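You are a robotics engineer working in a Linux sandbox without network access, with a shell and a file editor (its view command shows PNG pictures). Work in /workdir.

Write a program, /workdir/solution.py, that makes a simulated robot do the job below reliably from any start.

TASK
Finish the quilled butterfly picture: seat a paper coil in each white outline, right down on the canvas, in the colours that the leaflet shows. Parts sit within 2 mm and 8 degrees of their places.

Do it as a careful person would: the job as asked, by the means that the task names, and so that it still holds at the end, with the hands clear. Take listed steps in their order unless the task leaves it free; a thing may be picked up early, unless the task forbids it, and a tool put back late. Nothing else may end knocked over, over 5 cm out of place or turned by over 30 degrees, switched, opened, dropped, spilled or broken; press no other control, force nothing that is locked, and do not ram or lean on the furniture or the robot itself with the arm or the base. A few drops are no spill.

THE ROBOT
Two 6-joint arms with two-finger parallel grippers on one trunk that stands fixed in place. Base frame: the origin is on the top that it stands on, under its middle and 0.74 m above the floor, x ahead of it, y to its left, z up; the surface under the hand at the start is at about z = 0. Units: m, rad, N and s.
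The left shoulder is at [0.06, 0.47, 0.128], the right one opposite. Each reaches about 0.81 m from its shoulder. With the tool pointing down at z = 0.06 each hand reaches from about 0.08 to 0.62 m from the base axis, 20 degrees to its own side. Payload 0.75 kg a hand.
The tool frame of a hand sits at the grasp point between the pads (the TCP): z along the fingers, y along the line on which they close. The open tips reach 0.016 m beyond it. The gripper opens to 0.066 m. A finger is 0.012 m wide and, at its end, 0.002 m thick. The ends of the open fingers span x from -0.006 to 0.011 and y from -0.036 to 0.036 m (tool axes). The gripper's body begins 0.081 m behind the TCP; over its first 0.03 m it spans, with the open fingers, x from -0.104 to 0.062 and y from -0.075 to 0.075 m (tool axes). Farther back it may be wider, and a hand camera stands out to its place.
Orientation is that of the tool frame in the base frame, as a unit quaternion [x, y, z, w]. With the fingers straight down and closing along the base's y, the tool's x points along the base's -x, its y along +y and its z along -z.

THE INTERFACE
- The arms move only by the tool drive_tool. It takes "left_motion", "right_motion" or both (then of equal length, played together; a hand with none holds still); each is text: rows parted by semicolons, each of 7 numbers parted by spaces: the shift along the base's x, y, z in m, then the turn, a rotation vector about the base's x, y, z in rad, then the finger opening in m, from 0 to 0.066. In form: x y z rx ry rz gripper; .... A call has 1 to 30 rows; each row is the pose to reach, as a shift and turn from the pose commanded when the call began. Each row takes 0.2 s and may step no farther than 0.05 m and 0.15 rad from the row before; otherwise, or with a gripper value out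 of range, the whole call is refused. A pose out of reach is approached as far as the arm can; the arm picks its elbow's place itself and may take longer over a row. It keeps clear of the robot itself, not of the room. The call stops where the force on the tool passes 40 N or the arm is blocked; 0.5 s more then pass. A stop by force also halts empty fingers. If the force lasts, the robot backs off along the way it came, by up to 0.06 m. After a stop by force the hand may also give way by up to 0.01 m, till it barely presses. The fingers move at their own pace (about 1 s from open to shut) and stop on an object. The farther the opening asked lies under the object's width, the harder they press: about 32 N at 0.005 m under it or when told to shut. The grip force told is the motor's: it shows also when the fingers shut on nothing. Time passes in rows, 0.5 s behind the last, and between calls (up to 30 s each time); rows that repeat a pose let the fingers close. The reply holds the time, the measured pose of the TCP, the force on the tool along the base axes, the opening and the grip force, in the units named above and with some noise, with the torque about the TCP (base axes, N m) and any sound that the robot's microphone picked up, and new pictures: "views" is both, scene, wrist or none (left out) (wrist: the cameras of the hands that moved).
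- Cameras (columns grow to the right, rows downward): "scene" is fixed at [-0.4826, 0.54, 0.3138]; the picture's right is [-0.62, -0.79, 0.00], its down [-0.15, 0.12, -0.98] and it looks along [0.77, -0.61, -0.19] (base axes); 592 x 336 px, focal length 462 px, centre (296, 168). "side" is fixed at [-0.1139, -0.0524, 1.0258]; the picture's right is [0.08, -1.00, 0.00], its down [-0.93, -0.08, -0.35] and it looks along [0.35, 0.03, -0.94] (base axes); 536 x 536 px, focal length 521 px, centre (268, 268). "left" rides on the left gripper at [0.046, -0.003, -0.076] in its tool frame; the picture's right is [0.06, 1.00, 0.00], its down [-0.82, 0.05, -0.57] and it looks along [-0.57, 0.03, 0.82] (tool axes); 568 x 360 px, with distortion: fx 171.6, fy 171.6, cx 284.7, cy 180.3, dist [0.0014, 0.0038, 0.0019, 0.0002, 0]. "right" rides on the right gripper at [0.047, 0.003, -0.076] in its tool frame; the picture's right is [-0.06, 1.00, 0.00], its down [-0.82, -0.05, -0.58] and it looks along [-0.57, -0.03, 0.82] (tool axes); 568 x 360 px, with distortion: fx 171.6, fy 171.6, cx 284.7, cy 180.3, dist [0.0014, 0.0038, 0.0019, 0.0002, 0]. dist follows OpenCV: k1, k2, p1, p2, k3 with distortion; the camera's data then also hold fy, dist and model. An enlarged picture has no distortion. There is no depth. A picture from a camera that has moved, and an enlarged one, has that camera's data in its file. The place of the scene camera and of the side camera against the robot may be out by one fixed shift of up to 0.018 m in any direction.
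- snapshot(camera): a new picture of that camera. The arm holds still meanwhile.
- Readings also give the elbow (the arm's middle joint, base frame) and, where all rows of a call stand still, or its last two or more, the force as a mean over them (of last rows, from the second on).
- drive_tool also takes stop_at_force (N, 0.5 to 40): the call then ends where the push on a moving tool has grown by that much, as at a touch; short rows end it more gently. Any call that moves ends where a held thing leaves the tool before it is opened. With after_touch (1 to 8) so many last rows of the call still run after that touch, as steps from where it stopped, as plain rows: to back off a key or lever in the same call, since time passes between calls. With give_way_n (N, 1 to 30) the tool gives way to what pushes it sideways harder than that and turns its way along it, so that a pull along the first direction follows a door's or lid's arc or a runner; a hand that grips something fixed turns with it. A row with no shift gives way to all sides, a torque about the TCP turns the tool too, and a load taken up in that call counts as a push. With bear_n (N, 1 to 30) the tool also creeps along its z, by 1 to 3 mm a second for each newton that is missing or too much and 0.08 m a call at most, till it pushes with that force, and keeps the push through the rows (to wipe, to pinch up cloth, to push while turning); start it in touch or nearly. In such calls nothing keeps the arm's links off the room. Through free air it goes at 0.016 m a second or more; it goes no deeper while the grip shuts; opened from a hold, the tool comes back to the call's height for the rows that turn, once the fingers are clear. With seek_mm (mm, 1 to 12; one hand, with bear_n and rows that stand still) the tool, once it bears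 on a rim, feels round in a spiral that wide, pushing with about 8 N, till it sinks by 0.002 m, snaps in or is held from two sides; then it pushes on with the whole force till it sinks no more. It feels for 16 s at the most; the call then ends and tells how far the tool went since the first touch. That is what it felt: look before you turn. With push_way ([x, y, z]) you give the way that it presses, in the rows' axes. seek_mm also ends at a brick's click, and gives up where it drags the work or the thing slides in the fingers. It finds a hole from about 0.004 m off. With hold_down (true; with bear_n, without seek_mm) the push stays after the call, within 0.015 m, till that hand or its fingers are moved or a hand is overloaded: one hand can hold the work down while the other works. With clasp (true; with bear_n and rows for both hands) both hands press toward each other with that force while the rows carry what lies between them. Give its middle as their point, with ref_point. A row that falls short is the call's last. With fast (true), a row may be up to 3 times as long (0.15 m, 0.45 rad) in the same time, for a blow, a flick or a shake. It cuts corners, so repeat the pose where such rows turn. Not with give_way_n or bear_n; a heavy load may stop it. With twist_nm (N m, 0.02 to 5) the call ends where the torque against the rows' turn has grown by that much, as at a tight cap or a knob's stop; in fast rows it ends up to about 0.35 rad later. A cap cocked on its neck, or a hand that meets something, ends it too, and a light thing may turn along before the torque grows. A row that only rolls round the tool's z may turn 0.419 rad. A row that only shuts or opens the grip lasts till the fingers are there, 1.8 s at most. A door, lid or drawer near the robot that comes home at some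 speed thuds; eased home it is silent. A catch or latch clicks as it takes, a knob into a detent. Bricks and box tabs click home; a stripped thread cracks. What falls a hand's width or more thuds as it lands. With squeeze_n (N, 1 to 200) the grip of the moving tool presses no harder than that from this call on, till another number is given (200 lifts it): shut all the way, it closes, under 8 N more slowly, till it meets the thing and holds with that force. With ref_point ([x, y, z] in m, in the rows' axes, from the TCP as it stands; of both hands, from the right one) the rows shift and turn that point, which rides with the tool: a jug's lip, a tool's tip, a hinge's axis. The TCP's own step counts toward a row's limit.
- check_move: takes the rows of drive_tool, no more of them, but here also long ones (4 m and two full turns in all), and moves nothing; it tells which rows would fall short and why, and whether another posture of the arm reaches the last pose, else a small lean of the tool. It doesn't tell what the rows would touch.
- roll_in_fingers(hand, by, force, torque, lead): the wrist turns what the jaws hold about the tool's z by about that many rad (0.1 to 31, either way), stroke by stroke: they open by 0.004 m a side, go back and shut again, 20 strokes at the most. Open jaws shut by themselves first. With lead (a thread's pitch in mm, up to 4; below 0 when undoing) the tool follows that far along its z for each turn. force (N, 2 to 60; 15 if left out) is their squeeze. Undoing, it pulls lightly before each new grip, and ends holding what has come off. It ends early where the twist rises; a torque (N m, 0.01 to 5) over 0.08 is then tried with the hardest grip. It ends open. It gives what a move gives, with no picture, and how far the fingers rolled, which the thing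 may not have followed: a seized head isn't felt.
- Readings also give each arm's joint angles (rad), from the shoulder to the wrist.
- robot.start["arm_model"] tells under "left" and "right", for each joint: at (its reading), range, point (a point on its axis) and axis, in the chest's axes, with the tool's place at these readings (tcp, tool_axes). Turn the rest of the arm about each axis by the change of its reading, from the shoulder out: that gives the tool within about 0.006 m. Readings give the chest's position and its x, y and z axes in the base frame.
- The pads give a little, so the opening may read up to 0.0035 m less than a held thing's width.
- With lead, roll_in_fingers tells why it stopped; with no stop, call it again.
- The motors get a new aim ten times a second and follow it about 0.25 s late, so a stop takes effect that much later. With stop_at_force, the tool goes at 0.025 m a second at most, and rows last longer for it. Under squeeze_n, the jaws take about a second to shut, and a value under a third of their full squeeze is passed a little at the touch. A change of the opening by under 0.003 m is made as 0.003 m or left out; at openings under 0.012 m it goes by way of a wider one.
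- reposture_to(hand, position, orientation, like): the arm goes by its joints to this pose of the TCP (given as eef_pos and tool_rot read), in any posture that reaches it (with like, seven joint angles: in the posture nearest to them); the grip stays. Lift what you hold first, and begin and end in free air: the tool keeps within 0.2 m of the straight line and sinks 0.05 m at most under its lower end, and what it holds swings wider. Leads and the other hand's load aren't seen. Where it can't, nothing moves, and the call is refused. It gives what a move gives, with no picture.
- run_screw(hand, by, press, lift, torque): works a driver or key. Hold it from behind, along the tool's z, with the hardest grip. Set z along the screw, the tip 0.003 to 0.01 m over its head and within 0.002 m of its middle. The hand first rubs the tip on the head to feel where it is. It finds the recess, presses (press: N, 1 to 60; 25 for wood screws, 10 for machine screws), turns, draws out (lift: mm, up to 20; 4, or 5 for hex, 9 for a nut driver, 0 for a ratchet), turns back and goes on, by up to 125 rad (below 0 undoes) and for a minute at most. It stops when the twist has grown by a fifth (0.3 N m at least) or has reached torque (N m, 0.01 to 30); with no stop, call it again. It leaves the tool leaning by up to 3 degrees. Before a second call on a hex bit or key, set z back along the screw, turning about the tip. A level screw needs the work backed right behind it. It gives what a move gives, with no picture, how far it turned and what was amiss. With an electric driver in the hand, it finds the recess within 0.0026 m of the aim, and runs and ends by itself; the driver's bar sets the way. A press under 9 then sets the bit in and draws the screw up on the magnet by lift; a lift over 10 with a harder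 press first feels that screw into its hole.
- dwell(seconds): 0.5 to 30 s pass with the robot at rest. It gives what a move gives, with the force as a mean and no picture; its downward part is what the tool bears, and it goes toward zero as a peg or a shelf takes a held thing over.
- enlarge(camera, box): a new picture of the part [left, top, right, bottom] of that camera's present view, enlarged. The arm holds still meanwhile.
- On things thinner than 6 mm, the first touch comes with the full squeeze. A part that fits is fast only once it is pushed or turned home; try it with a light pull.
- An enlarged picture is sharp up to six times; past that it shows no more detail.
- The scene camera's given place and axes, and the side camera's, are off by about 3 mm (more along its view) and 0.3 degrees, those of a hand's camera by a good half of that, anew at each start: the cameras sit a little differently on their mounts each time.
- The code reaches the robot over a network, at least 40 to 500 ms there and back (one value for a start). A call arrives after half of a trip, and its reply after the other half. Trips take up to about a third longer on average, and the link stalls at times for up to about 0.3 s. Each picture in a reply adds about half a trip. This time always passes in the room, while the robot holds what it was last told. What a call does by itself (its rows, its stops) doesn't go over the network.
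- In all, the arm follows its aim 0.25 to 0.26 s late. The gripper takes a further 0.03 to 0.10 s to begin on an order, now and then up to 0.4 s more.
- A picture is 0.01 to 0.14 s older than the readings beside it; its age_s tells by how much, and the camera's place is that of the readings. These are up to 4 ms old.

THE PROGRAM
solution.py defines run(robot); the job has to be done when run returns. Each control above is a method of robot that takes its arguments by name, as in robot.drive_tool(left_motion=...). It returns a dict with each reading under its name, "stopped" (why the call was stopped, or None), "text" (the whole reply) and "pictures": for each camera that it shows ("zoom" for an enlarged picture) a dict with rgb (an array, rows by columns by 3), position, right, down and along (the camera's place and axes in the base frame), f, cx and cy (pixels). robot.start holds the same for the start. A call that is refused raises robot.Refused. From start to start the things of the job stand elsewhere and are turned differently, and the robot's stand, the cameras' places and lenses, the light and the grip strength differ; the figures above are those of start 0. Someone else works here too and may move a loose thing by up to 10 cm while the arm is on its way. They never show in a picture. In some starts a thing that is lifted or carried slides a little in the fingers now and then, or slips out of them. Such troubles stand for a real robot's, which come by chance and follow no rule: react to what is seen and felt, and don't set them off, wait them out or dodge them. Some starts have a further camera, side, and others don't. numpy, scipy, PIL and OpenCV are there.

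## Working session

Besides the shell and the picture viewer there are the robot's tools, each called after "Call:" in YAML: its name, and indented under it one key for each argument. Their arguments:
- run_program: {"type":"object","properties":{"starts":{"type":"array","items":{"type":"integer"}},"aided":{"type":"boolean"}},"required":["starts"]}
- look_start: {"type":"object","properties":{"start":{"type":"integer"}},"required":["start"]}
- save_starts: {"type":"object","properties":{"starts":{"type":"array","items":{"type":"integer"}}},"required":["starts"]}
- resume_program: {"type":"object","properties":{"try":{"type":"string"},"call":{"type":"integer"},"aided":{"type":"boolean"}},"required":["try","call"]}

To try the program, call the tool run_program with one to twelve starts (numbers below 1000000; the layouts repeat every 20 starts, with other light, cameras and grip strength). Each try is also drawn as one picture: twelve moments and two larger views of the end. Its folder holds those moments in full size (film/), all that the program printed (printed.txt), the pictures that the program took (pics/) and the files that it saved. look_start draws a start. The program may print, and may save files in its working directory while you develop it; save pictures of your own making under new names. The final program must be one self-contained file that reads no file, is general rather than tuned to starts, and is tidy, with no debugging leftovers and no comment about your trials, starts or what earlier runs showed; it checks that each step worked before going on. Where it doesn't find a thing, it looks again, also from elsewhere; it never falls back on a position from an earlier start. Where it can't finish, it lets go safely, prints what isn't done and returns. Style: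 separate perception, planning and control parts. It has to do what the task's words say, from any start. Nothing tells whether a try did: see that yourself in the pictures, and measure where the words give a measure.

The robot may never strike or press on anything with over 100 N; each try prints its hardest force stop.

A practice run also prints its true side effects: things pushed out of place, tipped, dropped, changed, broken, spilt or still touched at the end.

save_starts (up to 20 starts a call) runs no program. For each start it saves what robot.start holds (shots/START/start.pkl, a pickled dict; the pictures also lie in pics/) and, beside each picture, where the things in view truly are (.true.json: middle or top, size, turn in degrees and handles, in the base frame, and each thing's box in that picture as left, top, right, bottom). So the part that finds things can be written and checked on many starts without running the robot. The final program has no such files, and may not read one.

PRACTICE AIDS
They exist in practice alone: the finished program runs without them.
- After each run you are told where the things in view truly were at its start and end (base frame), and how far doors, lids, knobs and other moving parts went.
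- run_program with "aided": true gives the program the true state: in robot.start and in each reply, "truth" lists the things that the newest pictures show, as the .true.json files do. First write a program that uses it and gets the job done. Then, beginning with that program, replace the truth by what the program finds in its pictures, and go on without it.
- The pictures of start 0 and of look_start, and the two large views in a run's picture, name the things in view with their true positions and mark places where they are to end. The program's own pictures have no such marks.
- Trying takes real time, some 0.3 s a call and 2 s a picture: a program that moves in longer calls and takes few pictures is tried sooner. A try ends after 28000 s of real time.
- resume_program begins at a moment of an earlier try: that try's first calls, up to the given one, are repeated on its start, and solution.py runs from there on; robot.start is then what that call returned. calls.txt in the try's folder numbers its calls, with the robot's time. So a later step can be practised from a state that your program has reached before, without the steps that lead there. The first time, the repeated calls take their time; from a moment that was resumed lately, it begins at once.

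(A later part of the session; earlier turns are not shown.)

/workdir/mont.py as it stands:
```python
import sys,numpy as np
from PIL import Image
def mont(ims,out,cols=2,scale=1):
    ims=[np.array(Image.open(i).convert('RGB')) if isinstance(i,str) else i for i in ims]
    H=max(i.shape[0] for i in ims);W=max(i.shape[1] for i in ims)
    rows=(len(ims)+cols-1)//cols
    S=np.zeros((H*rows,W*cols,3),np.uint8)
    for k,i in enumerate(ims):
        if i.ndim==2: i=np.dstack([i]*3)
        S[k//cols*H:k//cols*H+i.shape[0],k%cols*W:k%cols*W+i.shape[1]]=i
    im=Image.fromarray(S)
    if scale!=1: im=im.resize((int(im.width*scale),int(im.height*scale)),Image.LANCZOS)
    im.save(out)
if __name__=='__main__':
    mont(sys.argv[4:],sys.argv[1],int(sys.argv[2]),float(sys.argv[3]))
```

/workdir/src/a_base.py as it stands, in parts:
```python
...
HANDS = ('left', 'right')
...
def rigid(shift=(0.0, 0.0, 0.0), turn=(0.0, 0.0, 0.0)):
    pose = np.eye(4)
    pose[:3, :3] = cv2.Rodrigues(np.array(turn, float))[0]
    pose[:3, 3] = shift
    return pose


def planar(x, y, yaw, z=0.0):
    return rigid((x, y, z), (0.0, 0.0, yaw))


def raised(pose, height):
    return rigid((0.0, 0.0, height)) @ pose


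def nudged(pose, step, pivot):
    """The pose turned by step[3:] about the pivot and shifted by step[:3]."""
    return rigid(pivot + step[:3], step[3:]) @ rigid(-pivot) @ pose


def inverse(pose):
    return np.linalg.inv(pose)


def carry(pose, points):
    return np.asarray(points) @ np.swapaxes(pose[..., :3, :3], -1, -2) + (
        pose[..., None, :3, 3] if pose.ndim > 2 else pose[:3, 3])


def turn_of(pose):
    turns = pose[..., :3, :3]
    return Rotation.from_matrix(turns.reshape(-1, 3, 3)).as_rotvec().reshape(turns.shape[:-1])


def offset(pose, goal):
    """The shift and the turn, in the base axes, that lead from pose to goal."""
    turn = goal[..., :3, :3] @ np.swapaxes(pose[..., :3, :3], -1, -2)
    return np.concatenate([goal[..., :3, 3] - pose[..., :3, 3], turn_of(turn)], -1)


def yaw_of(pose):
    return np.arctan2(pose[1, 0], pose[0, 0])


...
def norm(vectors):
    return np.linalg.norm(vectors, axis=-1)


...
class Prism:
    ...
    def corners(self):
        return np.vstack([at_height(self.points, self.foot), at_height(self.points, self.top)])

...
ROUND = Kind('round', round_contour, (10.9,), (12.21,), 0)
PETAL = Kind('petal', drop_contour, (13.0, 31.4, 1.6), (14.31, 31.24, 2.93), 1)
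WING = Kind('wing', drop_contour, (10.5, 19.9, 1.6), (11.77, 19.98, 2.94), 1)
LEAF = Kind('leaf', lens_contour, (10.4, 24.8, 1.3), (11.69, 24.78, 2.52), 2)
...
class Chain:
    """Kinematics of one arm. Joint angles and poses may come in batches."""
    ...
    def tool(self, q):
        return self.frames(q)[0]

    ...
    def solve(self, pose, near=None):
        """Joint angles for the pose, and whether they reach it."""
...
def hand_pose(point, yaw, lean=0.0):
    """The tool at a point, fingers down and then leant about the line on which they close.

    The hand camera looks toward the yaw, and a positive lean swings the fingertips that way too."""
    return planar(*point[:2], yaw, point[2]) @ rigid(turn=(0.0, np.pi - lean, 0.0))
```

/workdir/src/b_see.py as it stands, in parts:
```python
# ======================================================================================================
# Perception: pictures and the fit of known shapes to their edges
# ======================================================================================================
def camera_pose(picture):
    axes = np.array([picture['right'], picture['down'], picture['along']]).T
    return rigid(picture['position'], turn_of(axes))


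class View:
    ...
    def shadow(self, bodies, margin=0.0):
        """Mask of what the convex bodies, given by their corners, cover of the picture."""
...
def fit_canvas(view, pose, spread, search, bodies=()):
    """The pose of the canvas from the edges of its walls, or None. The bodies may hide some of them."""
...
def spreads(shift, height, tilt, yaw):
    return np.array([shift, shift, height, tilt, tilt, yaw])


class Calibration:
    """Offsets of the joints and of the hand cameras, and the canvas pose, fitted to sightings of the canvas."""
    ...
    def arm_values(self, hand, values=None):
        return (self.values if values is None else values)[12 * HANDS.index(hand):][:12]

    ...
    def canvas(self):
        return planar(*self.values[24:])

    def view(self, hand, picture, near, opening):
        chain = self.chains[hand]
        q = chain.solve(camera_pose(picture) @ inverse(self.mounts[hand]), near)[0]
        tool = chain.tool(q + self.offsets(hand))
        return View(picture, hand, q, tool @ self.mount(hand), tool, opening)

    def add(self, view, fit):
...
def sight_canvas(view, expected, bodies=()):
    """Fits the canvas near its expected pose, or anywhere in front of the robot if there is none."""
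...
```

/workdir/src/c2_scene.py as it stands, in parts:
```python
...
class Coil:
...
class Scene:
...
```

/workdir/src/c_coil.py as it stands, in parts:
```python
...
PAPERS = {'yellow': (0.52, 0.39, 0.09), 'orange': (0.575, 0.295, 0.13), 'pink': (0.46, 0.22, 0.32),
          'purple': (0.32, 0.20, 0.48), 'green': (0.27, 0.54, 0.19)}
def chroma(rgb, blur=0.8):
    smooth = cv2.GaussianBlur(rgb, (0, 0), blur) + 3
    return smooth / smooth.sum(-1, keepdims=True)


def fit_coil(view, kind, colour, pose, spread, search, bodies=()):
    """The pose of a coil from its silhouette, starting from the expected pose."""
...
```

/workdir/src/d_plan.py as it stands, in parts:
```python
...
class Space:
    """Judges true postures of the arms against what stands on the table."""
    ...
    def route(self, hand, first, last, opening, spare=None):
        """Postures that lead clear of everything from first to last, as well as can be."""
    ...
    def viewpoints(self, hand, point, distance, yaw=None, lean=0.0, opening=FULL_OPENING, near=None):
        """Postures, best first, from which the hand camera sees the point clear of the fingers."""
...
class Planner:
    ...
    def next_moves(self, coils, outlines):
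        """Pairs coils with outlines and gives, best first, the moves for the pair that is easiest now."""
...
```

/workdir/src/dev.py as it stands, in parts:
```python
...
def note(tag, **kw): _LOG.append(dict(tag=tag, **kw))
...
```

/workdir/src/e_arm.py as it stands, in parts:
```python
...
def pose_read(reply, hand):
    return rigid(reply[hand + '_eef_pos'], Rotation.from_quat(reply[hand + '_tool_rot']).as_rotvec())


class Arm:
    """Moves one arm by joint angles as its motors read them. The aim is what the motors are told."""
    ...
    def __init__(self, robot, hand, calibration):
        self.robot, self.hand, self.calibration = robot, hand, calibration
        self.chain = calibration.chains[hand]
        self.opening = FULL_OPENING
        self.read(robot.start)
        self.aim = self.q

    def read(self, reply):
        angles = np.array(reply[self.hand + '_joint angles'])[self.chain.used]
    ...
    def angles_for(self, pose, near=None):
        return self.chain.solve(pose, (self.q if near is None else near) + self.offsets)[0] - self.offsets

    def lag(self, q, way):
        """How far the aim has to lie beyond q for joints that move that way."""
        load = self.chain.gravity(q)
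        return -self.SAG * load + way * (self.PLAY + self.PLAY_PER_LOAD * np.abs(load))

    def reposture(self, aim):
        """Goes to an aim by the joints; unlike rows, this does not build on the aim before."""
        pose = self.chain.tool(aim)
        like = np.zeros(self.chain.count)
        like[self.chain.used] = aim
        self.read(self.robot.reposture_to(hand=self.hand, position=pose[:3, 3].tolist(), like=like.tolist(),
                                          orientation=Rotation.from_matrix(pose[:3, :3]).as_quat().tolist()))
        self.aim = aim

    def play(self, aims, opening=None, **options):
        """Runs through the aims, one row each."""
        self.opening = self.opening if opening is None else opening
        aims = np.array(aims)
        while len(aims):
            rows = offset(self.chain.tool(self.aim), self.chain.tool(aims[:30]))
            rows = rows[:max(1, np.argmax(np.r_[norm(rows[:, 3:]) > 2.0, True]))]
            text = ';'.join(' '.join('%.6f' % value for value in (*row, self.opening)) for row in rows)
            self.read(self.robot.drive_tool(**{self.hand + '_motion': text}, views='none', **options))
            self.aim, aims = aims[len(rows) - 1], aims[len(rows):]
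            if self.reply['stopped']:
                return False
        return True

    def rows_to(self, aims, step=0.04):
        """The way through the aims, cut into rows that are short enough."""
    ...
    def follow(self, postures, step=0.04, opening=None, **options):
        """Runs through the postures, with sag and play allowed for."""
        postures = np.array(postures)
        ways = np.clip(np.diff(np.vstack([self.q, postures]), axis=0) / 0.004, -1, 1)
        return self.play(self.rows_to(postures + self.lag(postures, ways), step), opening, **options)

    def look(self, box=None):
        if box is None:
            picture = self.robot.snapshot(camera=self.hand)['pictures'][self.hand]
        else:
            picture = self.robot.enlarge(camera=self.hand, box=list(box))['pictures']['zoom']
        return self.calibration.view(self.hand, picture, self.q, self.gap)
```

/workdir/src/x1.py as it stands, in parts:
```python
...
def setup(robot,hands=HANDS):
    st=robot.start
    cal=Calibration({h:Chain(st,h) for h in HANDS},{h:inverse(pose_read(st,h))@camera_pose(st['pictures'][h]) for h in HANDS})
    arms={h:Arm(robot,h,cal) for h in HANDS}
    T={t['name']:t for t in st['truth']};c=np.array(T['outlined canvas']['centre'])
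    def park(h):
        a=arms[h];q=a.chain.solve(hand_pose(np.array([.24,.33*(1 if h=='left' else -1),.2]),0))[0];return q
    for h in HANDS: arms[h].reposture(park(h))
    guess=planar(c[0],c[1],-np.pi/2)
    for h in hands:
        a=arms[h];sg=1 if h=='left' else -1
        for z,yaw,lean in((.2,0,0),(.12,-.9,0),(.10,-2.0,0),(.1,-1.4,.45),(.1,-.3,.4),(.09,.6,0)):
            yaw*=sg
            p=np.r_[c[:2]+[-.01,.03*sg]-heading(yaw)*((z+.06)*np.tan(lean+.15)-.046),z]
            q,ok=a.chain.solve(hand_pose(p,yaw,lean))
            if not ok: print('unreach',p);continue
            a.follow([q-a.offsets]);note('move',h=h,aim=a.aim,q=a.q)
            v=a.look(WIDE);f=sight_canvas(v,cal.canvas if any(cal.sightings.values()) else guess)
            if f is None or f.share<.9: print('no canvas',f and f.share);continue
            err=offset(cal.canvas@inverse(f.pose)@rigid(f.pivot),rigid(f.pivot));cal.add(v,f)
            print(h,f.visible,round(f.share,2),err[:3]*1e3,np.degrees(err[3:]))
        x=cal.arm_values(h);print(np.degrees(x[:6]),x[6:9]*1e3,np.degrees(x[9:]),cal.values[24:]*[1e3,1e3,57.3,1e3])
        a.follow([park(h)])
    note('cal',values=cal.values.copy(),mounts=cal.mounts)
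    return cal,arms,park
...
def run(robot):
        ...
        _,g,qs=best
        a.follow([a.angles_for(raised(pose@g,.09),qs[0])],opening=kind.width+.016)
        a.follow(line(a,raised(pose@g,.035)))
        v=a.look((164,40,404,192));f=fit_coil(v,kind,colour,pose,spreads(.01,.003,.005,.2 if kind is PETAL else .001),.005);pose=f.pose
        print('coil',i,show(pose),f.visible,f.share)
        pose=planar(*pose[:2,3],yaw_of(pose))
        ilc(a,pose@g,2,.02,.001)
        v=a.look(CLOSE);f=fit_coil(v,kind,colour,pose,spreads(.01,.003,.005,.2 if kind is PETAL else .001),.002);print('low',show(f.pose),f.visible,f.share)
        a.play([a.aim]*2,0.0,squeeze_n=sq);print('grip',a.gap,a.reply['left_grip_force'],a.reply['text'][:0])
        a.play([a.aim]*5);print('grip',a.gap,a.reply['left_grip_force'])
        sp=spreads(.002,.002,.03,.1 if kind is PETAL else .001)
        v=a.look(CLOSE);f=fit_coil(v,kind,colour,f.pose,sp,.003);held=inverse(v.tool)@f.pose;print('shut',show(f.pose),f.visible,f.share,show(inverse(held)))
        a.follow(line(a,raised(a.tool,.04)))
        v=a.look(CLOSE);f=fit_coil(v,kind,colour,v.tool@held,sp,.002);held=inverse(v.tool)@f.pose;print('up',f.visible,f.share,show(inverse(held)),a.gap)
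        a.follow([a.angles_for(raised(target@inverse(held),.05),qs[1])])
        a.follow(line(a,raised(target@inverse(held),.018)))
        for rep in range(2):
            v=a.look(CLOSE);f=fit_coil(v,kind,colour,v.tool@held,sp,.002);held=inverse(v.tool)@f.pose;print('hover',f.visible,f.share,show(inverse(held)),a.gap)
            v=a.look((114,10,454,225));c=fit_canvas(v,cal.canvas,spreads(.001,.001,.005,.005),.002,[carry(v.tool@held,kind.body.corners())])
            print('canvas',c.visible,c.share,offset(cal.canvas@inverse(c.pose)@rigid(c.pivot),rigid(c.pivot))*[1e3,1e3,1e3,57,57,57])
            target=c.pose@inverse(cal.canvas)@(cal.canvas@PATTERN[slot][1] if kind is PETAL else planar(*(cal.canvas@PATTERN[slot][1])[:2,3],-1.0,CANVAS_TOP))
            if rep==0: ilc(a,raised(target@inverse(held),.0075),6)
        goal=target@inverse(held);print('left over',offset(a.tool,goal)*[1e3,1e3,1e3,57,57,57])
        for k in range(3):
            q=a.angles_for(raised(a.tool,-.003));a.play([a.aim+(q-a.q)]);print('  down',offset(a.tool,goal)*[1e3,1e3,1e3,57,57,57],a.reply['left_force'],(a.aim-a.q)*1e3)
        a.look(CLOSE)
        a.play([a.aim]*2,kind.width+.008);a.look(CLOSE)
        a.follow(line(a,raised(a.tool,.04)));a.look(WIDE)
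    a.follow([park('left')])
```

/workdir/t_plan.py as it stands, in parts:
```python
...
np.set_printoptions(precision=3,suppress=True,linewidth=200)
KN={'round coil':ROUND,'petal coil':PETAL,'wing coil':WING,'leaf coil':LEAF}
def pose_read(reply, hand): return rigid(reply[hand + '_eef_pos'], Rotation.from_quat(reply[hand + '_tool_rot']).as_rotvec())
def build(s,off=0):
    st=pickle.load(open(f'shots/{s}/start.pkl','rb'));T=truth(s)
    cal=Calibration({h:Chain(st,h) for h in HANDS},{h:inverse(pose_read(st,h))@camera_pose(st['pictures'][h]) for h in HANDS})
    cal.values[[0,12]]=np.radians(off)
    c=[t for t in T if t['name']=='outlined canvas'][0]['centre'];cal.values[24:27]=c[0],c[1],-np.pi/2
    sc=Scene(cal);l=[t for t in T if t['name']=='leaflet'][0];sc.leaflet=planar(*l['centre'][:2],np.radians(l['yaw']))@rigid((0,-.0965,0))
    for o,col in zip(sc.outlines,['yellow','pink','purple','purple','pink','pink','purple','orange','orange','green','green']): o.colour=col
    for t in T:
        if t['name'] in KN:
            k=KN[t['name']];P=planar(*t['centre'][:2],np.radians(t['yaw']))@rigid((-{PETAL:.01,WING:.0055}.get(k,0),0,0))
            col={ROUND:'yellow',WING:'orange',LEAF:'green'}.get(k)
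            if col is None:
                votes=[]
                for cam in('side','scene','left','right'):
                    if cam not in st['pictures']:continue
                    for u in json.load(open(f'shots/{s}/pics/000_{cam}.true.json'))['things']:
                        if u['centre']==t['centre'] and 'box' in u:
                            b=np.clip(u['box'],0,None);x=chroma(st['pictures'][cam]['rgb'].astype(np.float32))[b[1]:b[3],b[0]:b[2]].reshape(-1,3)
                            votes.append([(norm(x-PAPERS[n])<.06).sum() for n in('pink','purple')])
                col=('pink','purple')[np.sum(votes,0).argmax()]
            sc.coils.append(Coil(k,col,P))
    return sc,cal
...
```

```bash
cd /workdir && python3 - <<'E'
p='src/e_arm.py';s=open(p).read()
s=s.replace("""        self.aim = self.q

    def read""","""        self.aim, self.adrift = self.q, True

    def read""")
s=s.replace("""as_quat().tolist()))
        self.aim = aim
""","""as_quat().tolist()))
        self.aim, self.adrift = aim, False
""")
s=s.replace("""            if self.reply['stopped']:
                return False
""","""            if self.reply['stopped'] or 'out of reach' in self.reply['text']:
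                print('CUT', self.reply['stopped'], [l for l in self.reply['text'].split('\\n') if 'out of reach' in l])
                self.aim, self.adrift = self.q, True
                return False
""")
s=s[:s.index("    def look(")]+'''    def look(self, box):
        picture = self.robot.enlarge(camera=self.hand, box=list(box))['pictures']['zoom']
        return self.calibration.view(self.hand, picture, self.q, self.gap)
'''
open(p,'w').write(s)
E
cat > src/x3.py <<'E'

WIDE=(134,0,434,190)
CLOSE=(184,95,384,222)
KN={'round coil':ROUND,'petal coil':PETAL,'wing coil':WING,'leaf coil':LEAF}
def show(T): return np.r_[T[:3,3]*1e3,np.degrees(turn_of(T))]
U=np.array([1e3,1e3,1e3,57.3,57.3,57.3])
def travel(a,space,q,spare=None,opening=None):
    way=space.route(a.hand,a.q+a.offsets,q,a.opening,spare)
    if way is None: print('NO ROUTE');return False
    if a.adrift: a.reposture(a.q+a.lag(a.q,0))
    return a.follow(way-a.offsets,opening=opening)
def park(a):
    return a.chain.solve(hand_pose(np.array([.24,.35*(1 if a.hand=='left' else -1),.2]),0))[0]
def setup(robot):
    st=robot.start
    cal=Calibration({h:Chain(st,h) for h in HANDS},{h:inverse(pose_read(st,h))@camera_pose(st['pictures'][h]) for h in HANDS})
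    arms={h:Arm(robot,h,cal) for h in HANDS}
    T=st['truth'];c=np.array([t for t in T if t['name']=='outlined canvas'][0]['centre'])
    cal.values[24:27]=c[0],c[1],-np.pi/2
    sc=Scene(cal);l=[t for t in T if t['name']=='leaflet'][0];sc.leaflet=planar(*l['centre'][:2],np.radians(l['yaw']))@rigid((0,-.0965,0))
    for o,col in zip(sc.outlines,['yellow','pink','purple','purple','pink','pink','purple','orange','orange','green','green']): o.colour=col
    for t in T:
        if t['name'] in KN:
            k=KN[t['name']];P=planar(*t['centre'][:2],np.radians(t['yaw']))@rigid((-{PETAL:.01,WING:.0055}.get(k,0),0,0))
            sc.coils.append(Coil(k,{ROUND:'yellow',WING:'orange',LEAF:'green'}.get(k),P))
    for i,k in enumerate([c for c in sc.coils if c.kind is PETAL]): k.colour=('pink','purple')[i%2]
    space=Space(sc,cal)
    for h in HANDS: arms[h].reposture(park(arms[h]))
    for h in HANDS:
        a=arms[h];sg=1 if h=='left' else -1
        for d,yaw,lean in((.3,0,0),(.2,-.9,0),(.17,-2.0,0),(.17,-1.4,.45),(.17,-.3,.4),(.16,.8,0)):
            qs=space.viewpoints(h,np.r_[c[:2]+[0,.02*sg],.02],d,yaw*sg,lean)
            if not qs: print('no view');continue
            travel(a,space,qs[0]);note('move',h=h,aim=a.aim,q=a.q)
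            v=a.look(WIDE);f=sight_canvas(v,cal.canvas)
            if f is None or f.share<.9: print('no canvas',f and f.share);continue
            err=offset(cal.canvas@inverse(f.pose)@rigid(f.pivot),rigid(f.pivot));cal.add(v,f)
            print(h,f.visible,round(f.share,2),err*U)
        travel(a,space,park(a))
    for h in HANDS:
        x=cal.arm_values(h);print(np.degrees(x[:6]),x[6:9]*1e3,np.degrees(x[9:]),cal.values[24:]*[1e3,1e3,57.3,1e3])
    note('cal',values=cal.values.copy(),mounts=cal.mounts)
    return cal,arms,sc,space
def line(a,goal,n=3):
    d=offset(a.tool,goal);t=a.tool;qs=[];q=a.q
    for k in range(1,n+1):
        q=a.angles_for(nudged(t,d*k/n,t[:3,3]),q);qs.append(q)
    return qs
def ilc(a,goal,n=5,rise=.012,tol=.0002):
    q1=a.angles_for(goal);q0=a.angles_for(raised(goal,rise),q1)
    way=np.sign(q1-q0);small=np.abs(q1-q0)<.004
    way=np.where(small,1,way);q0=np.where(small,q1-.004,q0)
    corr=np.zeros(6)
    for i in range(n):
        top=q0+a.lag(q0,-way)+corr
        aims=[top,top]+[q0+(q1-q0)*k+a.lag(q1,way)+corr for k in(.33,.67,1)]
        a.play(a.rows_to(aims));e=offset(a.tool,goal);note('ilc',h=a.hand,aim=a.aim,q=a.q,way=way,q1=q1,q0=q0)
        print('   ilc',e*U,'dq',(q1-a.q)*1e3,'lag',(a.aim-a.q)*1e3)
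        if norm(e[:2])<tol and abs(e[2])<.001: break
        corr+=(q1-a.q)*(1 if i==0 else .7)
def guess_colour(v,coil):
    x=chroma(v.rgb)[v.shadow([coil.corners()])&~v.fingers]
    return max(PAPERS,key=lambda n:(norm(x-PAPERS[n])<.06).sum())
def run(robot):
    cal,arms,sc,space=setup(robot);pl=Planner(sc,space);last=None
    for step,sq in enumerate((5,10,3,20,200,6)):
        todo=[o for o in sc.outlines if o.coil is None]
        if todo[0].kind is ROUND: todo=todo[:1]
        if step>=3: todo=[o for o in todo if o.kind is (WING,LEAF,PETAL)[step-3]]
        loose=[c for c in sc.coils if all(o.coil is not c for o in sc.outlines)]
        m=next(pl.next_moves(loose,todo));a=arms[m.hand];coil=m.coil;kind=coil.kind;g=m.grasp.grip
        print('=====',step,m.hand,kind.name,'cost',m.cost,'squeeze',sq,m.outline and sc.outlines.index(m.outline),show(g))
        if last and last is not a: travel(last,space,park(last))
        last=a
        travel(a,space,a.chain.solve(raised(coil.pose@g,.04))[0],opening=m.grasp.opening)
        v=a.look((164,40,404,192));col=guess_colour(v,coil);sy=.2 if kind is not ROUND else .001
        f=fit_coil(v,kind,col,coil.pose,spreads(.01,.002,.005,sy),.005);pose=f.pose;note('fit',kind=kind.name,col=col,pose=f.pose,cam=v.camera,tool=v.tool,what='far')
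        print('coil',col,offset(coil.pose,pose)*U,f.visible,f.share)
        pose=planar(*pose[:2,3],yaw_of(pose))
        ilc(a,pose@g,2,.02,.001)
        v=a.look(CLOSE);f=fit_coil(v,kind,col,pose,spreads(.01,.003,.005,sy),.002);print('low',offset(pose,f.pose)*U,f.visible,f.share);note('fit',kind=kind.name,col=col,pose=f.pose,cam=v.camera,tool=v.tool,what='low')
        a.play([a.aim]*2,0.0,squeeze_n=sq);print('grip',a.gap,a.reply[a.hand+'_grip_force'])
        a.play([a.aim]*5);print('grip',a.gap,a.reply[a.hand+'_grip_force'])
        sp=spreads(.002,.002,.03,sy/2)
        v=a.look(CLOSE);f=fit_coil(v,kind,col,f.pose,sp,.003);held=inverse(v.tool)@f.pose;print('shut',offset(pose,f.pose)*U,f.visible,f.share,offset(g,inverse(held))*U);note('fit',kind=kind.name,col=col,pose=f.pose,cam=v.camera,tool=v.tool,what='shut')
        a.follow(line(a,raised(a.tool,.048)))
        v=a.look(CLOSE);f=fit_coil(v,kind,col,v.tool@held,sp,.002);held=inverse(v.tool)@f.pose;print('up',f.visible,f.share,offset(g,inverse(held))*U,a.gap);note('fit',kind=kind.name,col=col,pose=f.pose,cam=v.camera,tool=v.tool,what='up')
        local=inverse(cal.canvas)@m.goal;target=m.goal
        travel(a,space,a.chain.solve(raised(target@inverse(held),.035))[0],coil)
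        a.follow(line(a,raised(target@inverse(held),.018)))
        for rep in range(2):
            v=a.look(CLOSE);f=fit_coil(v,kind,col,v.tool@held,sp,.002);held=inverse(v.tool)@f.pose;print('hover',f.visible,f.share,offset(g,inverse(held))*U,a.gap);note('fit',kind=kind.name,col=col,pose=f.pose,cam=v.camera,tool=v.tool,what='hover')
            v=a.look((114,10,454,225));c=fit_canvas(v,cal.canvas,spreads(.001,.001,.005,.005),.002,[carry(v.tool@held,kind.body.corners())]+[o.coil.corners() for o in sc.outlines if o.coil])
            if c:
                print('canvas',c.visible,c.share,offset(cal.canvas@inverse(c.pose)@rigid(c.pivot),rigid(c.pivot))*U)
                target=c.pose@local
            if rep==0: ilc(a,raised(target@inverse(held),.0075),6)
        goal=target@inverse(held);print('left over',offset(a.tool,goal)*U)
        for k in range(3):
            q=a.angles_for(raised(a.tool,-.003));a.play([a.aim+(q-a.q)]);print('  down',offset(a.tool,goal)*U,a.reply[a.hand+'_force'],(a.aim-a.q)*1e3)
        a.look(CLOSE)
        a.play([a.aim]*2,kind.width+.008);a.look(CLOSE)
        a.follow(line(a,raised(a.tool,.04)));a.look(WIDE)
        coil.pose=m.goal
        if m.outline: m.outline.coil=coil
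        print('goal',show(m.goal))
    travel(a,space,park(a))
E
cat > build.sh <<'E'
#!/bin/sh
cd /workdir; cat src/a_base.py src/b_see.py src/c_coil.py src/c2_scene.py src/d_plan.py src/e_arm.py "$@" > solution.py; python3 -m py_compile solution.py
E
chmod +x build.sh; ./build.sh src/x3.py src/dev.py
```

```text
(no output)
```

Call:
run_program:
  starts: [3]
  aided: true

```text
start 3: the program crashed; ended at 164 s after 127 calls; force stops 0; side effects: none; picture: runs/014_start3/film.png
truly, at the start (base frame, m): round coil middle [0.183, 0.195, 0.008], turned -7.0 degrees; petal coil middle [0.402, 0.251, 0.008], turned 3.0 degrees; petal coil middle [0.296, 0.334, 0.008], turned -133.0 degrees; petal coil middle [0.25, -0.192, 0.008], turned 91.0 degrees; petal coil middle [0.098, 0.188, 0.008], turned 58.0 degrees; petal coil middle [0.198, -0.271, 0.008], turned -69.0 degrees; petal coil middle [0.482, 0.113, 0.008], turned 85.0 degrees; leaf coil middle [0.47, -0.23, 0.008], turned -143.0 degrees; leaf coil middle [0.403, -0.388, 0.008], turned 130.0 degrees; wing coil middle [0.367, -0.172, 0.008], turned 161.0 degrees; wing coil middle [0.099, -0.22, 0.008], turned 34.0 degrees; outlined canvas middle [0.28, 0.02, 0.011], turned -90.0 degrees; leaflet middle [0.621, -0.04, 0.133], turned -90.0 degrees; dye tub middle [0.71, 0.32, 0.027], turned -105.0 degrees
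truly, at the end (base frame, m): round coil middle [0.301, 0.062, 0.025], turned -90.0 degrees; petal coil middle [0.28, 0.1, 0.03], turned -71.0 degrees; petal coil middle [0.335, 0.061, 0.03], turned -167.0 degrees; petal coil middle [0.25, -0.192, 0.008], turned 91.0 degrees; petal coil middle [0.098, 0.188, 0.008], turned 58.0 degrees; petal coil middle [0.198, -0.271, 0.008], turned -69.0 degrees; petal coil middle [0.482, 0.113, 0.008], turned 85.0 degrees; leaf coil middle [0.47, -0.23, 0.008], turned -143.0 degrees; leaf coil middle [0.403, -0.388, 0.008], turned 130.0 degrees; wing coil middle [0.327, -0.161, 0.008], turned -99.0 degrees; wing coil middle [0.099, -0.22, 0.008], turned 34.0 degrees; outlined canvas middle [0.279, 0.019, 0.011], turned -90.0 degrees; leaflet middle [0.621, -0.04, 0.133], turned -90.0 degrees; ribbon reel middle [0.7, -0.34, 0.011], turned -90.0 degrees; varnish tub middle [0.68, -0.44, 0.04], turned -90.0 degrees; ribbon reel middle [0.625, -0.54, 0.011], turned -90.0 degrees
6.39  5.32 -7.15  3.17]
   ilc [ 0.15 -0.41  0.83  0.02 -0.14 -0.06] dq [ 1.09 -0.32 -2.37 -2.28  1.59  0.79] lag [ 2.79 -6.22  2.86  2.81 -4.7   4.99]
   ilc [ 0.77  0.59 -0.15  0.25 -0.12 -0.06] dq [-0.25  1.63 -2.36 -4.51  3.07  0.19] lag [ 2.21 -4.49  1.21 -1.02 -2.1   4.95]
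   ilc [ 0.02 -0.59  0.09 -0.11  0.09 -0.07] dq [-0.3   1.17 -2.36  2.49  0.61 -2.29] lag [ 1.98 -3.81 -0.44  2.83 -2.41  2.6 ]
   ilc [ 0.83 -0.8  -0.69  0.01 -0.02 -0.07] dq [-0.26  4.69 -5.79 -0.44  1.14 -1.24] lag [ 1.82  0.53 -5.52  1.64 -1.46  2.05]
hover 26 0.5 [ 4.81 -2.08 -3.42 -0.25 -0.31 10.54] 0.013
left over [-0.31 -0.8  -9.15  0.12 -0.33  0.4 ]
  down [-0.79  0.02 -6.55  0.12 -0.22  0.52] [2.1, -1.7, 4.9] [ 0.99 -1.44 -0.61  3.36 -3.35  2.83]
  down [-1.44  0.55 -4.84  0.45  0.02  0.55] [4.0, -2.7, 5.5] [ 1.41  2.26 -2.55  3.42  2.07  3.65]
  down [-2.11  0.16 -4.02  0.56  0.03  0.33] [2.6, -2.9, 8.4] [ 3.44  5.91 -1.2   2.24 -1.25  2.24]
goal [ 350.61   63.24   17.14   -0.     -0.   -179.95]
===== 3 right wing cost 0.0 squeeze 20 7 [  -1.    0.   24. -180.    0.    0.]
coil orange [-0.04  0.71  0.    0.   -0.    7.83] 53 0.33962264150943394
   ilc [ 0.31  0.65 -1.21 -0.07  0.1  -0.19] dq [ 0.45  5.12 -3.89  0.4   0.88  3.55] lag [ 2.45  0.93 -2.94  2.9  -3.12  6.55]
   ilc [ 0.8  -0.83 -0.31  0.05  0.11  0.38] dq [ -3.57   0.91  -0.33   2.27   0.1  -11.44] lag [-1.13  1.84 -3.27  5.17 -3.02 -4.89]
low [ 1.05 -0.65  0.58  0.    0.01 -2.66] 53 0.33962264150943394
grip 0.0181 18.8
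grip 0.0181 18.2
shut [ 0.2  -1.59  0.6  -0.02  0.24 -5.79] 39 0.41025641025641024 [ 2.05 -2.   -0.82 -0.07  0.29  5.5 ]
CUT stopped in row 1 (right hand): the held thing left the tool; the commanded pose is now the measured one []
Traceback (most recent call last):
  File "solution.py", line 1150, in run
    try: _run(_Logged(robot))
         ~~~~^^^^^^^^^^^^^^^^
  File "solution.py", line 1113, in run
    v=a.look(CLOSE);f=fit_coil(v,kind,col,v.tool@held,sp,.002);held=inverse(v.tool)@f.pose;print('up',f.visible,f.share,offset(g,inverse(held))*U,a.gap);note('fit',kind=kind.name,col=col,pose=f.pose,cam=v.camera,tool=v.tool,what='up')
                                                                                    ^^^^^^
AttributeError: 'NoneType' object has no attribute 'pose'
```

```bash
cd /workdir && cat runs/014_start3/printed.txt | cut -c1-220; ls runs/014_start3/pics | head -80
```

```text
left 575 1.0 [-8.34 -6.32  0.58 -1.92  2.   -1.67]
left 561 1.0 [ 0.98 -1.55 -0.79 -0.1  -0.05 -0.11]
left 410 1.0 [-0.33 -2.1   0.73 -0.16 -0.07 -0.07]
left 528 1.0 [-0.25 -1.09  0.31  0.01 -0.55  0.11]
left 493 1.0 [ 0.48 -0.11  0.04 -0.05  0.12 -0.02]
left 455 1.0 [-0.72  0.02 -0.01 -0.09  0.19 -0.  ]
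right 593 0.99 [-8.15  6.34  0.92  0.82 -0.04  4.18]
right 547 0.99 [-2.13 -2.   -0.98  1.03 -0.59  0.93]
right 401 1.0 [-0.88  1.66  0.3   0.12  0.17  0.14]
right 540 0.99 [-0.82  0.78 -0.05  0.19  0.36  0.34]
right 481 1.0 [-0.49  0.62  0.47  0.26  0.17  0.16]
right 398 1.0 [-0.61 -0.47 -0.51  0.02  0.29  0.09]
[ 1.02  0.27 -0.17 -2.61  0.78  2.07] [ 2.   -1.76 -1.86] [-0.05 -0.   -0.01] [276.05  20.77 -89.95   0.34]
[-0.11  0.43 -0.18 -0.35  1.09  4.4 ] [ 1.36 -1.5  -2.72] [0.21 0.13 0.01] [276.05  20.77 -89.95   0.34]
===== 0 left round cost 0.0 squeeze 5 0 [  1.   0.  24.   0. 180.   0.]
coil yellow [-2.3   0.72 -3.42  0.12 -0.05 -0.  ] 48 0.8958333333333334
   ilc [-0.49  0.23 -0.65  0.22 -0.14  0.01] dq [ 3.71  1.87  0.4  -5.15  0.28  7.34] lag [ 5.71  2.18  1.75 -2.65 -3.72 10.34]
low [ 0.85  0.18 -5.57 -0.03 -0.03  0.  ] 48 0.8333333333333334
grip 0.0211 7.5
grip 0.0211 6.8
shut [ 1.2   0.5  -5.96 -1.17 -0.19  0.  ] 34 0.9705882352941176 [-1.02 -1.07  4.23  1.18  0.54  0.  ]
up 34 1.0 [-0.83 -1.38  3.8   1.48  0.43 -0.  ] 0.0211
hover 33 0.9696969696969697 [-0.29 -1.41  3.09  2.57  0.4  -0.  ] 0.0211
canvas 251 0.9960159362549801 [-0.35 -0.09  0.19 -0.01 -0.01 -0.09]
   ilc [-0.56 -1.6   0.74  0.2   0.1  -0.2 ] dq [  2.74   4.92 -11.03   0.09  10.01  -1.28] lag [  4.74  -0.36 -10.31   2.59   6.01   1.72]
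   ilc [ 1.21  1.47 -1.46  0.03 -0.04  0.08] dq [-3.45 -0.18  5.6  -0.92 -5.37 -1.4 ] lag [ 1.29 -0.55 -4.71  1.67  0.64  0.32]
   ilc [-0.78  0.91 -0.19 -0.05  0.2   0.09] dq [-0.97 -2.82  5.33  3.79 -1.57 -0.79] lag [ 1.35 -3.31 -1.06  5.74  0.68 -0.05]
   ilc [ 0.51  0.56 -0.86 -0.14 -0.2   0.08] dq [-0.75 -2.    6.59 -2.13 -8.4   1.78] lag [ 0.9  -4.47  3.93  2.47 -7.25  1.96]
   ilc [-0.38 -0.41 -0.18 -0.06  0.04  0.09] dq [ 0.72  0.47 -0.18  1.06 -0.76  1.99] lag [ 1.84 -3.39  1.77  4.17 -5.49  3.42]
   ilc [-0.92  0.48  0.68  0.34 -0.07  0.12] dq [ 2.91 -0.63 -1.34 -4.28  6.89  6.3 ] lag [ 4.54 -4.16  0.49 -0.43  1.63  9.12]
hover 33 1.0 [-0.   -1.71  2.65  3.24  0.41 -0.  ] 0.0211
canvas 218 0.9954128440366973 [-0.42 -0.26  0.2  -0.05  0.   -0.09]
left over [-1.28  0.03 -7.25  0.31 -0.72  0.11]
  down [-1.15 -0.06 -3.84  0.32 -0.73  0.13] [1.6, -2.6, 3.2] [ 4.46 -4.25 -0.83 -0.59  3.04  9.46]
  down [-1.03 -0.15 -1.14  0.32 -0.74  0.15] [1.1, -1.8, 4.0] [ 4.38 -3.4  -1.19 -0.76  2.56  9.78]
  down [-0.99  0.16  2.36  0.34 -0.74 -0.15] [-0.3, 2.3, 1.8] [ 4.02 -4.86 -0.53 -0.81  3.38  4.11]
goal [298.41  63.19  17.14   0.     0.   -89.95]
===== 1 left petal cost 0.0 squeeze 10 4 [  1.   0.  24.   0. 180.   0.]
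coil pink [-0.04 -4.56 -1.02 -0.02 -0.01 15.71] 53 0.3018867924528302
   ilc [-0.06  0.54 -0.84  0.07  0.21  0.03] dq [-1.53  2.69 -0.94  1.22  2.09 -1.75] lag [ 0.47 -0.49  0.13  3.72 -1.91  1.25]
low [-1.49 -1.45 -0.38 -0.01  0.03  2.11] 53 0.37735849056603776
grip 0.0147 9.1
grip 0.0147 8.8
shut [-0.75 -2.76 -0.91 -0.2  -0.14  5.29] 31 0.41935483870967744 [ 1.38  1.95 -0.92  0.14  0.05 -5.25]
up 29 0.3793103448275862 [ 0.1   1.61 -1.01  0.28 -0.   -5.28] 0.0139
hover 27 0.5185185185185185 [-1.59  1.59 -1.11  0.43 -0.52 -3.85] 0.0139
canvas 57 1.0 [-0.65  0.17  0.29 -0.07  0.02  0.  ]
   ilc [ 0.44  0.8  -0.85  0.16  0.17 -0.06] dq [-2.45  2.25 -0.37  1.4   2.07 -4.21] lag [-0.45 -1.26  0.51  3.9  -1.93 -1.21]
   ilc [-0.55 -0.33  0.16 -0.04 -0.13  0.19] dq [ 2.31 -1.22  1.34 -1.85 -1.82  6.57] lag [ 1.86 -2.48  1.86  2.04 -3.76  5.35]
   ilc [-0.24 -0.13 -0.23  0.12 -0.09 -0.06] dq [ 1.85  0.92 -0.6  -2.87  0.74  2.19] lag [ 3.01 -1.19  0.86 -0.27 -2.47  5.58]
   ilc [-0.34  0.49  0.76  0.03 -0.03 -0.12] dq [ 0.42 -2.76  1.49 -0.73  1.52 -1.3 ] lag [ 2.88 -4.23  2.52 -0.15 -1.17  3.62]
   ilc [ 0.5   0.71  0.31 -0.25  0.18 -0.23] dq [ -4.24  -2.74   3.15   5.67  -2.61 -10.91] lag [-1.49 -6.14  5.23  5.74 -4.24 -6.91]
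   ilc [-0.45 -1.72  0.85  0.02 -0.04  0.3 ] dq [ 3.44  2.23 -6.78 -1.    4.57  9.16] lag [ 3.22 -3.09 -2.49  3.04  1.11  5.53]
hover 27 0.48148148148148145 [-2.67  1.91 -0.48  0.58 -1.27 -3.69] 0.0139
left over [-0.71 -0.62 -6.01 -0.58 -0.53  0.45]
  down [-0.5  -0.92 -4.71 -0.58 -0.53  0.46] [1.2, -0.8, 3.7] [ 3.19  0.68 -1.98  2.91 -3.18  5.76]
  down [-0.68 -0.4  -4.11 -0.51 -0.44  0.47] [-0.9, 0.6, 8.4] [ 2.54  4.08  1.81  3.86 -8.53  4.76]
  down [-1.15  0.42 -4.   -0.29 -0.31  0.48] [0.8, 1.7, 12.1] [  2.55   8.6    5.64   3.72 -12.42   4.99]
goal [272.26 108.37  17.14   0.     0.   -59.95]
===== 2 left petal cost 0.0 squeeze 3 2 [  1.   0.  24.   0. 180.   0.]
coil purple [  1.55  -3.06  -0.03  -0.03  -0.01 -11.6 ] 53 0.3584905660377358
   ilc [-0.51  0.06  0.3   0.03  0.27  0.14] dq [-0.61  0.3  -1.77  2.48  5.8   0.19] lag [ 1.39  1.44 -0.37  4.98  1.8   3.19]
low [ 1.81 -0.17  1.85 -0.01  0.01 -4.67] 53 0.37735849056603776
grip 0.013 3.3
grip 0.013 3.6
shut [ 2.    0.98  1.09  0.08 -0.27 -5.01] 28 0.35714285714285715 [ 3.53 -1.   -2.75 -0.11 -0.26  5.31]
up 28 0.2857142857142857 [ 3.76 -1.44 -2.61 -0.18 -0.44  8.28] 0.013
hover 28 0.35714285714285715 [ 3.67 -2.08 -2.47 -0.18 -0.63 10.07] 0.013
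canvas 44 1.0 [-1.11  0.39  0.47 -0.05  0.02 -0.04]
   ilc [-0.56  0.42 -1.6   0.11  0.21  0.27] dq [-0.35  2.18  1.85  2.06 -0.28  3.63] lag [ 1.65 -4.06  2.52  4.56 -4.28  6.63]
   ilc [-0.36  0.21  0.2  -0.1  -0.02 -0.19] dq [ 0.07 -2.62  3.88  0.75 -2.87 -3.46] lag [ 1.72 -6.68  6.39  5.32 -7.15  3.17]
   ilc [ 0.15 -0.41  0.83  0.02 -0.14 -0.06] dq [ 1.09 -0.32 -2.37 -2.28  1.59  0.79] lag [ 2.79 -6.22  2.86  2.81 -4.7   4.99]
   ilc [ 0.77  0.59 -0.15  0.25 -0.12 -0.06] dq [-0.25  1.63 -2.36 -4.51  3.07  0.19] lag [ 2.21 -4.49  1.21 -1.02 -2.1   4.95]
   ilc [ 0.02 -0.59  0.09 -0.11  0.09 -0.07] dq [-0.3   1.17 -2.36  2.49  0.61 -2.29] lag [ 1.98 -3.81 -0.44  2.83 -2.41  2.6 ]
   ilc [ 0.83 -0.8  -0.69  0.01 -0.02 -0.07] dq [-0.26  4.69 -5.79 -0.44  1.14 -1.24] lag [ 1.82  0.53 -5.52  1.64 -1.46  2.05]
hover 26 0.5 [ 4.81 -2.08 -3.42 -0.25 -0.31 10.54] 0.013
left over [-0.31 -0.8  -9.15  0.12 -0.33  0.4 ]
  down [-0.79  0.02 -6.55  0.12 -0.22  0.52] [2.1, -1.7, 4.9] [ 0.99 -1.44 -0.61  3.36 -3.35  2.83]
  down [-1.44  0.55 -4.84  0.45  0.02  0.55] [4.0, -2.7, 5.5] [ 1.41  2.26 -2.55  3.42  2.07  3.65]
  down [-2.11  0.16 -4.02  0.56  0.03  0.33] [2.6, -2.9, 8.4] [ 3.44  5.91 -1.2   2.24 -1.25  2.24]
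goal [ 350.61   63.24   17.14   -0.     -0.   -179.95]
===== 3 right wing cost 0.0 squeeze 20 7 [  -1.    0.   24. -180.    0.    0.]
coil orange [-0.04  0.71  0.    0.   -0.    7.83] 53 0.33962264150943394
   ilc [ 0.31  0.65 -1.21 -0.07  0.1  -0.19] dq [ 0.45  5.12 -3.89  0.4   0.88  3.55] lag [ 2.45  0.93 -2.94  2.9  -3.12  6.55]
   ilc [ 0.8  -0.83 -0.31  0.05  0.11  0.38] dq [ -3.57   0.91  -0.33   2.27   0.1  -11.44] lag [-1.13  1.84 -3.27  5.17 -3.02 -4.89]
low [ 1.05 -0.65  0.58  0.    0.01 -2.66] 53 0.33962264150943394
grip 0.0181 18.8
grip 0.0181 18.2
shut [ 0.2  -1.59  0.6  -0.02  0.24 -5.79] 39 0.41025641025641024 [ 2.05 -2.   -0.82 -0.07  0.29  5.5 ]
CUT stopped in row 1 (right hand): the held thing left the tool; the commanded pose is now the measured one []
Traceback (most recent call last):
  File "solution.py", line 1150, in run
    try: _run(_Logged(robot))
         ~~~~^^^^^^^^^^^^^^^^
  File "solution.py", line 1113, in run
    v=a.look(CLOSE);f=fit_coil(v,kind,col,v.tool@held,sp,.002);held=inverse(v.tool)@f.pose;print('up',f.visible,f.share,offset(g,inverse(held))*U,a.gap);note('fit',kind=kind.name,col=col,pose=f.pose,cam=v.camera,tool=v.t
                                                                                    ^^^^^^
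AttributeError: 'NoneType' object has no attribute 'pose'
000_left.json
000_left.png
000_right.json
000_right.png
000_scene.json
000_scene.png
000_side.json
000_side.png
005_zoom.json
005_zoom.png
007_zoom.json
007_zoom.png
010_zoom.json
010_zoom.png
012_zoom.json
012_zoom.png
015_zoom.json
015_zoom.png
017_zoom.json
017_zoom.png
021_zoom.json
021_zoom.png
024_zoom.json
024_zoom.png
026_zoom.json
026_zoom.png
029_zoom.json
029_zoom.png
031_zoom.json
031_zoom.png
034_zoom.json
034_zoom.png
038_zoom.json
038_zoom.png
040_zoom.json
040_zoom.png
044_zoom.json
044_zoom.png
046_zoom.json
046_zoom.png
050_zoom.json
050_zoom.png
051_zoom.json
051_zoom.png
059_zoom.json
059_zoom.png
060_zoom.json
060_zoom.png
065_zoom.json
065_zoom.png
067_zoom.json
067_zoom.png
069_zoom.json
069_zoom.png
072_zoom.json
072_zoom.png
074_zoom.json
074_zoom.png
078_zoom.json
078_zoom.png
080_zoom.json
080_zoom.png
084_zoom.json
084_zoom.png
085_zoom.json
085_zoom.png
093_zoom.json
093_zoom.png
094_zoom.json
094_zoom.png
099_zoom.json
099_zoom.png
101_zoom.json
101_zoom.png
103_zoom.json
103_zoom.png
106_zoom.json
106_zoom.png
108_zoom.json
108_zoom.png
```

```bash
cd /workdir && P=runs/014_start3/pics; python3 mont.py v/m.png 3 1 $P/038_zoom.png $P/040_zoom.png $P/044_zoom.png $P/059_zoom.png $P/060_zoom.png $P/065_zoom.png $P/072_zoom.png $P/074_zoom.png $P/078_zoom.png $P/093_zoom.png $P/094_zoom.png $P/099_zoom.png
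```

```text
(no output)
```

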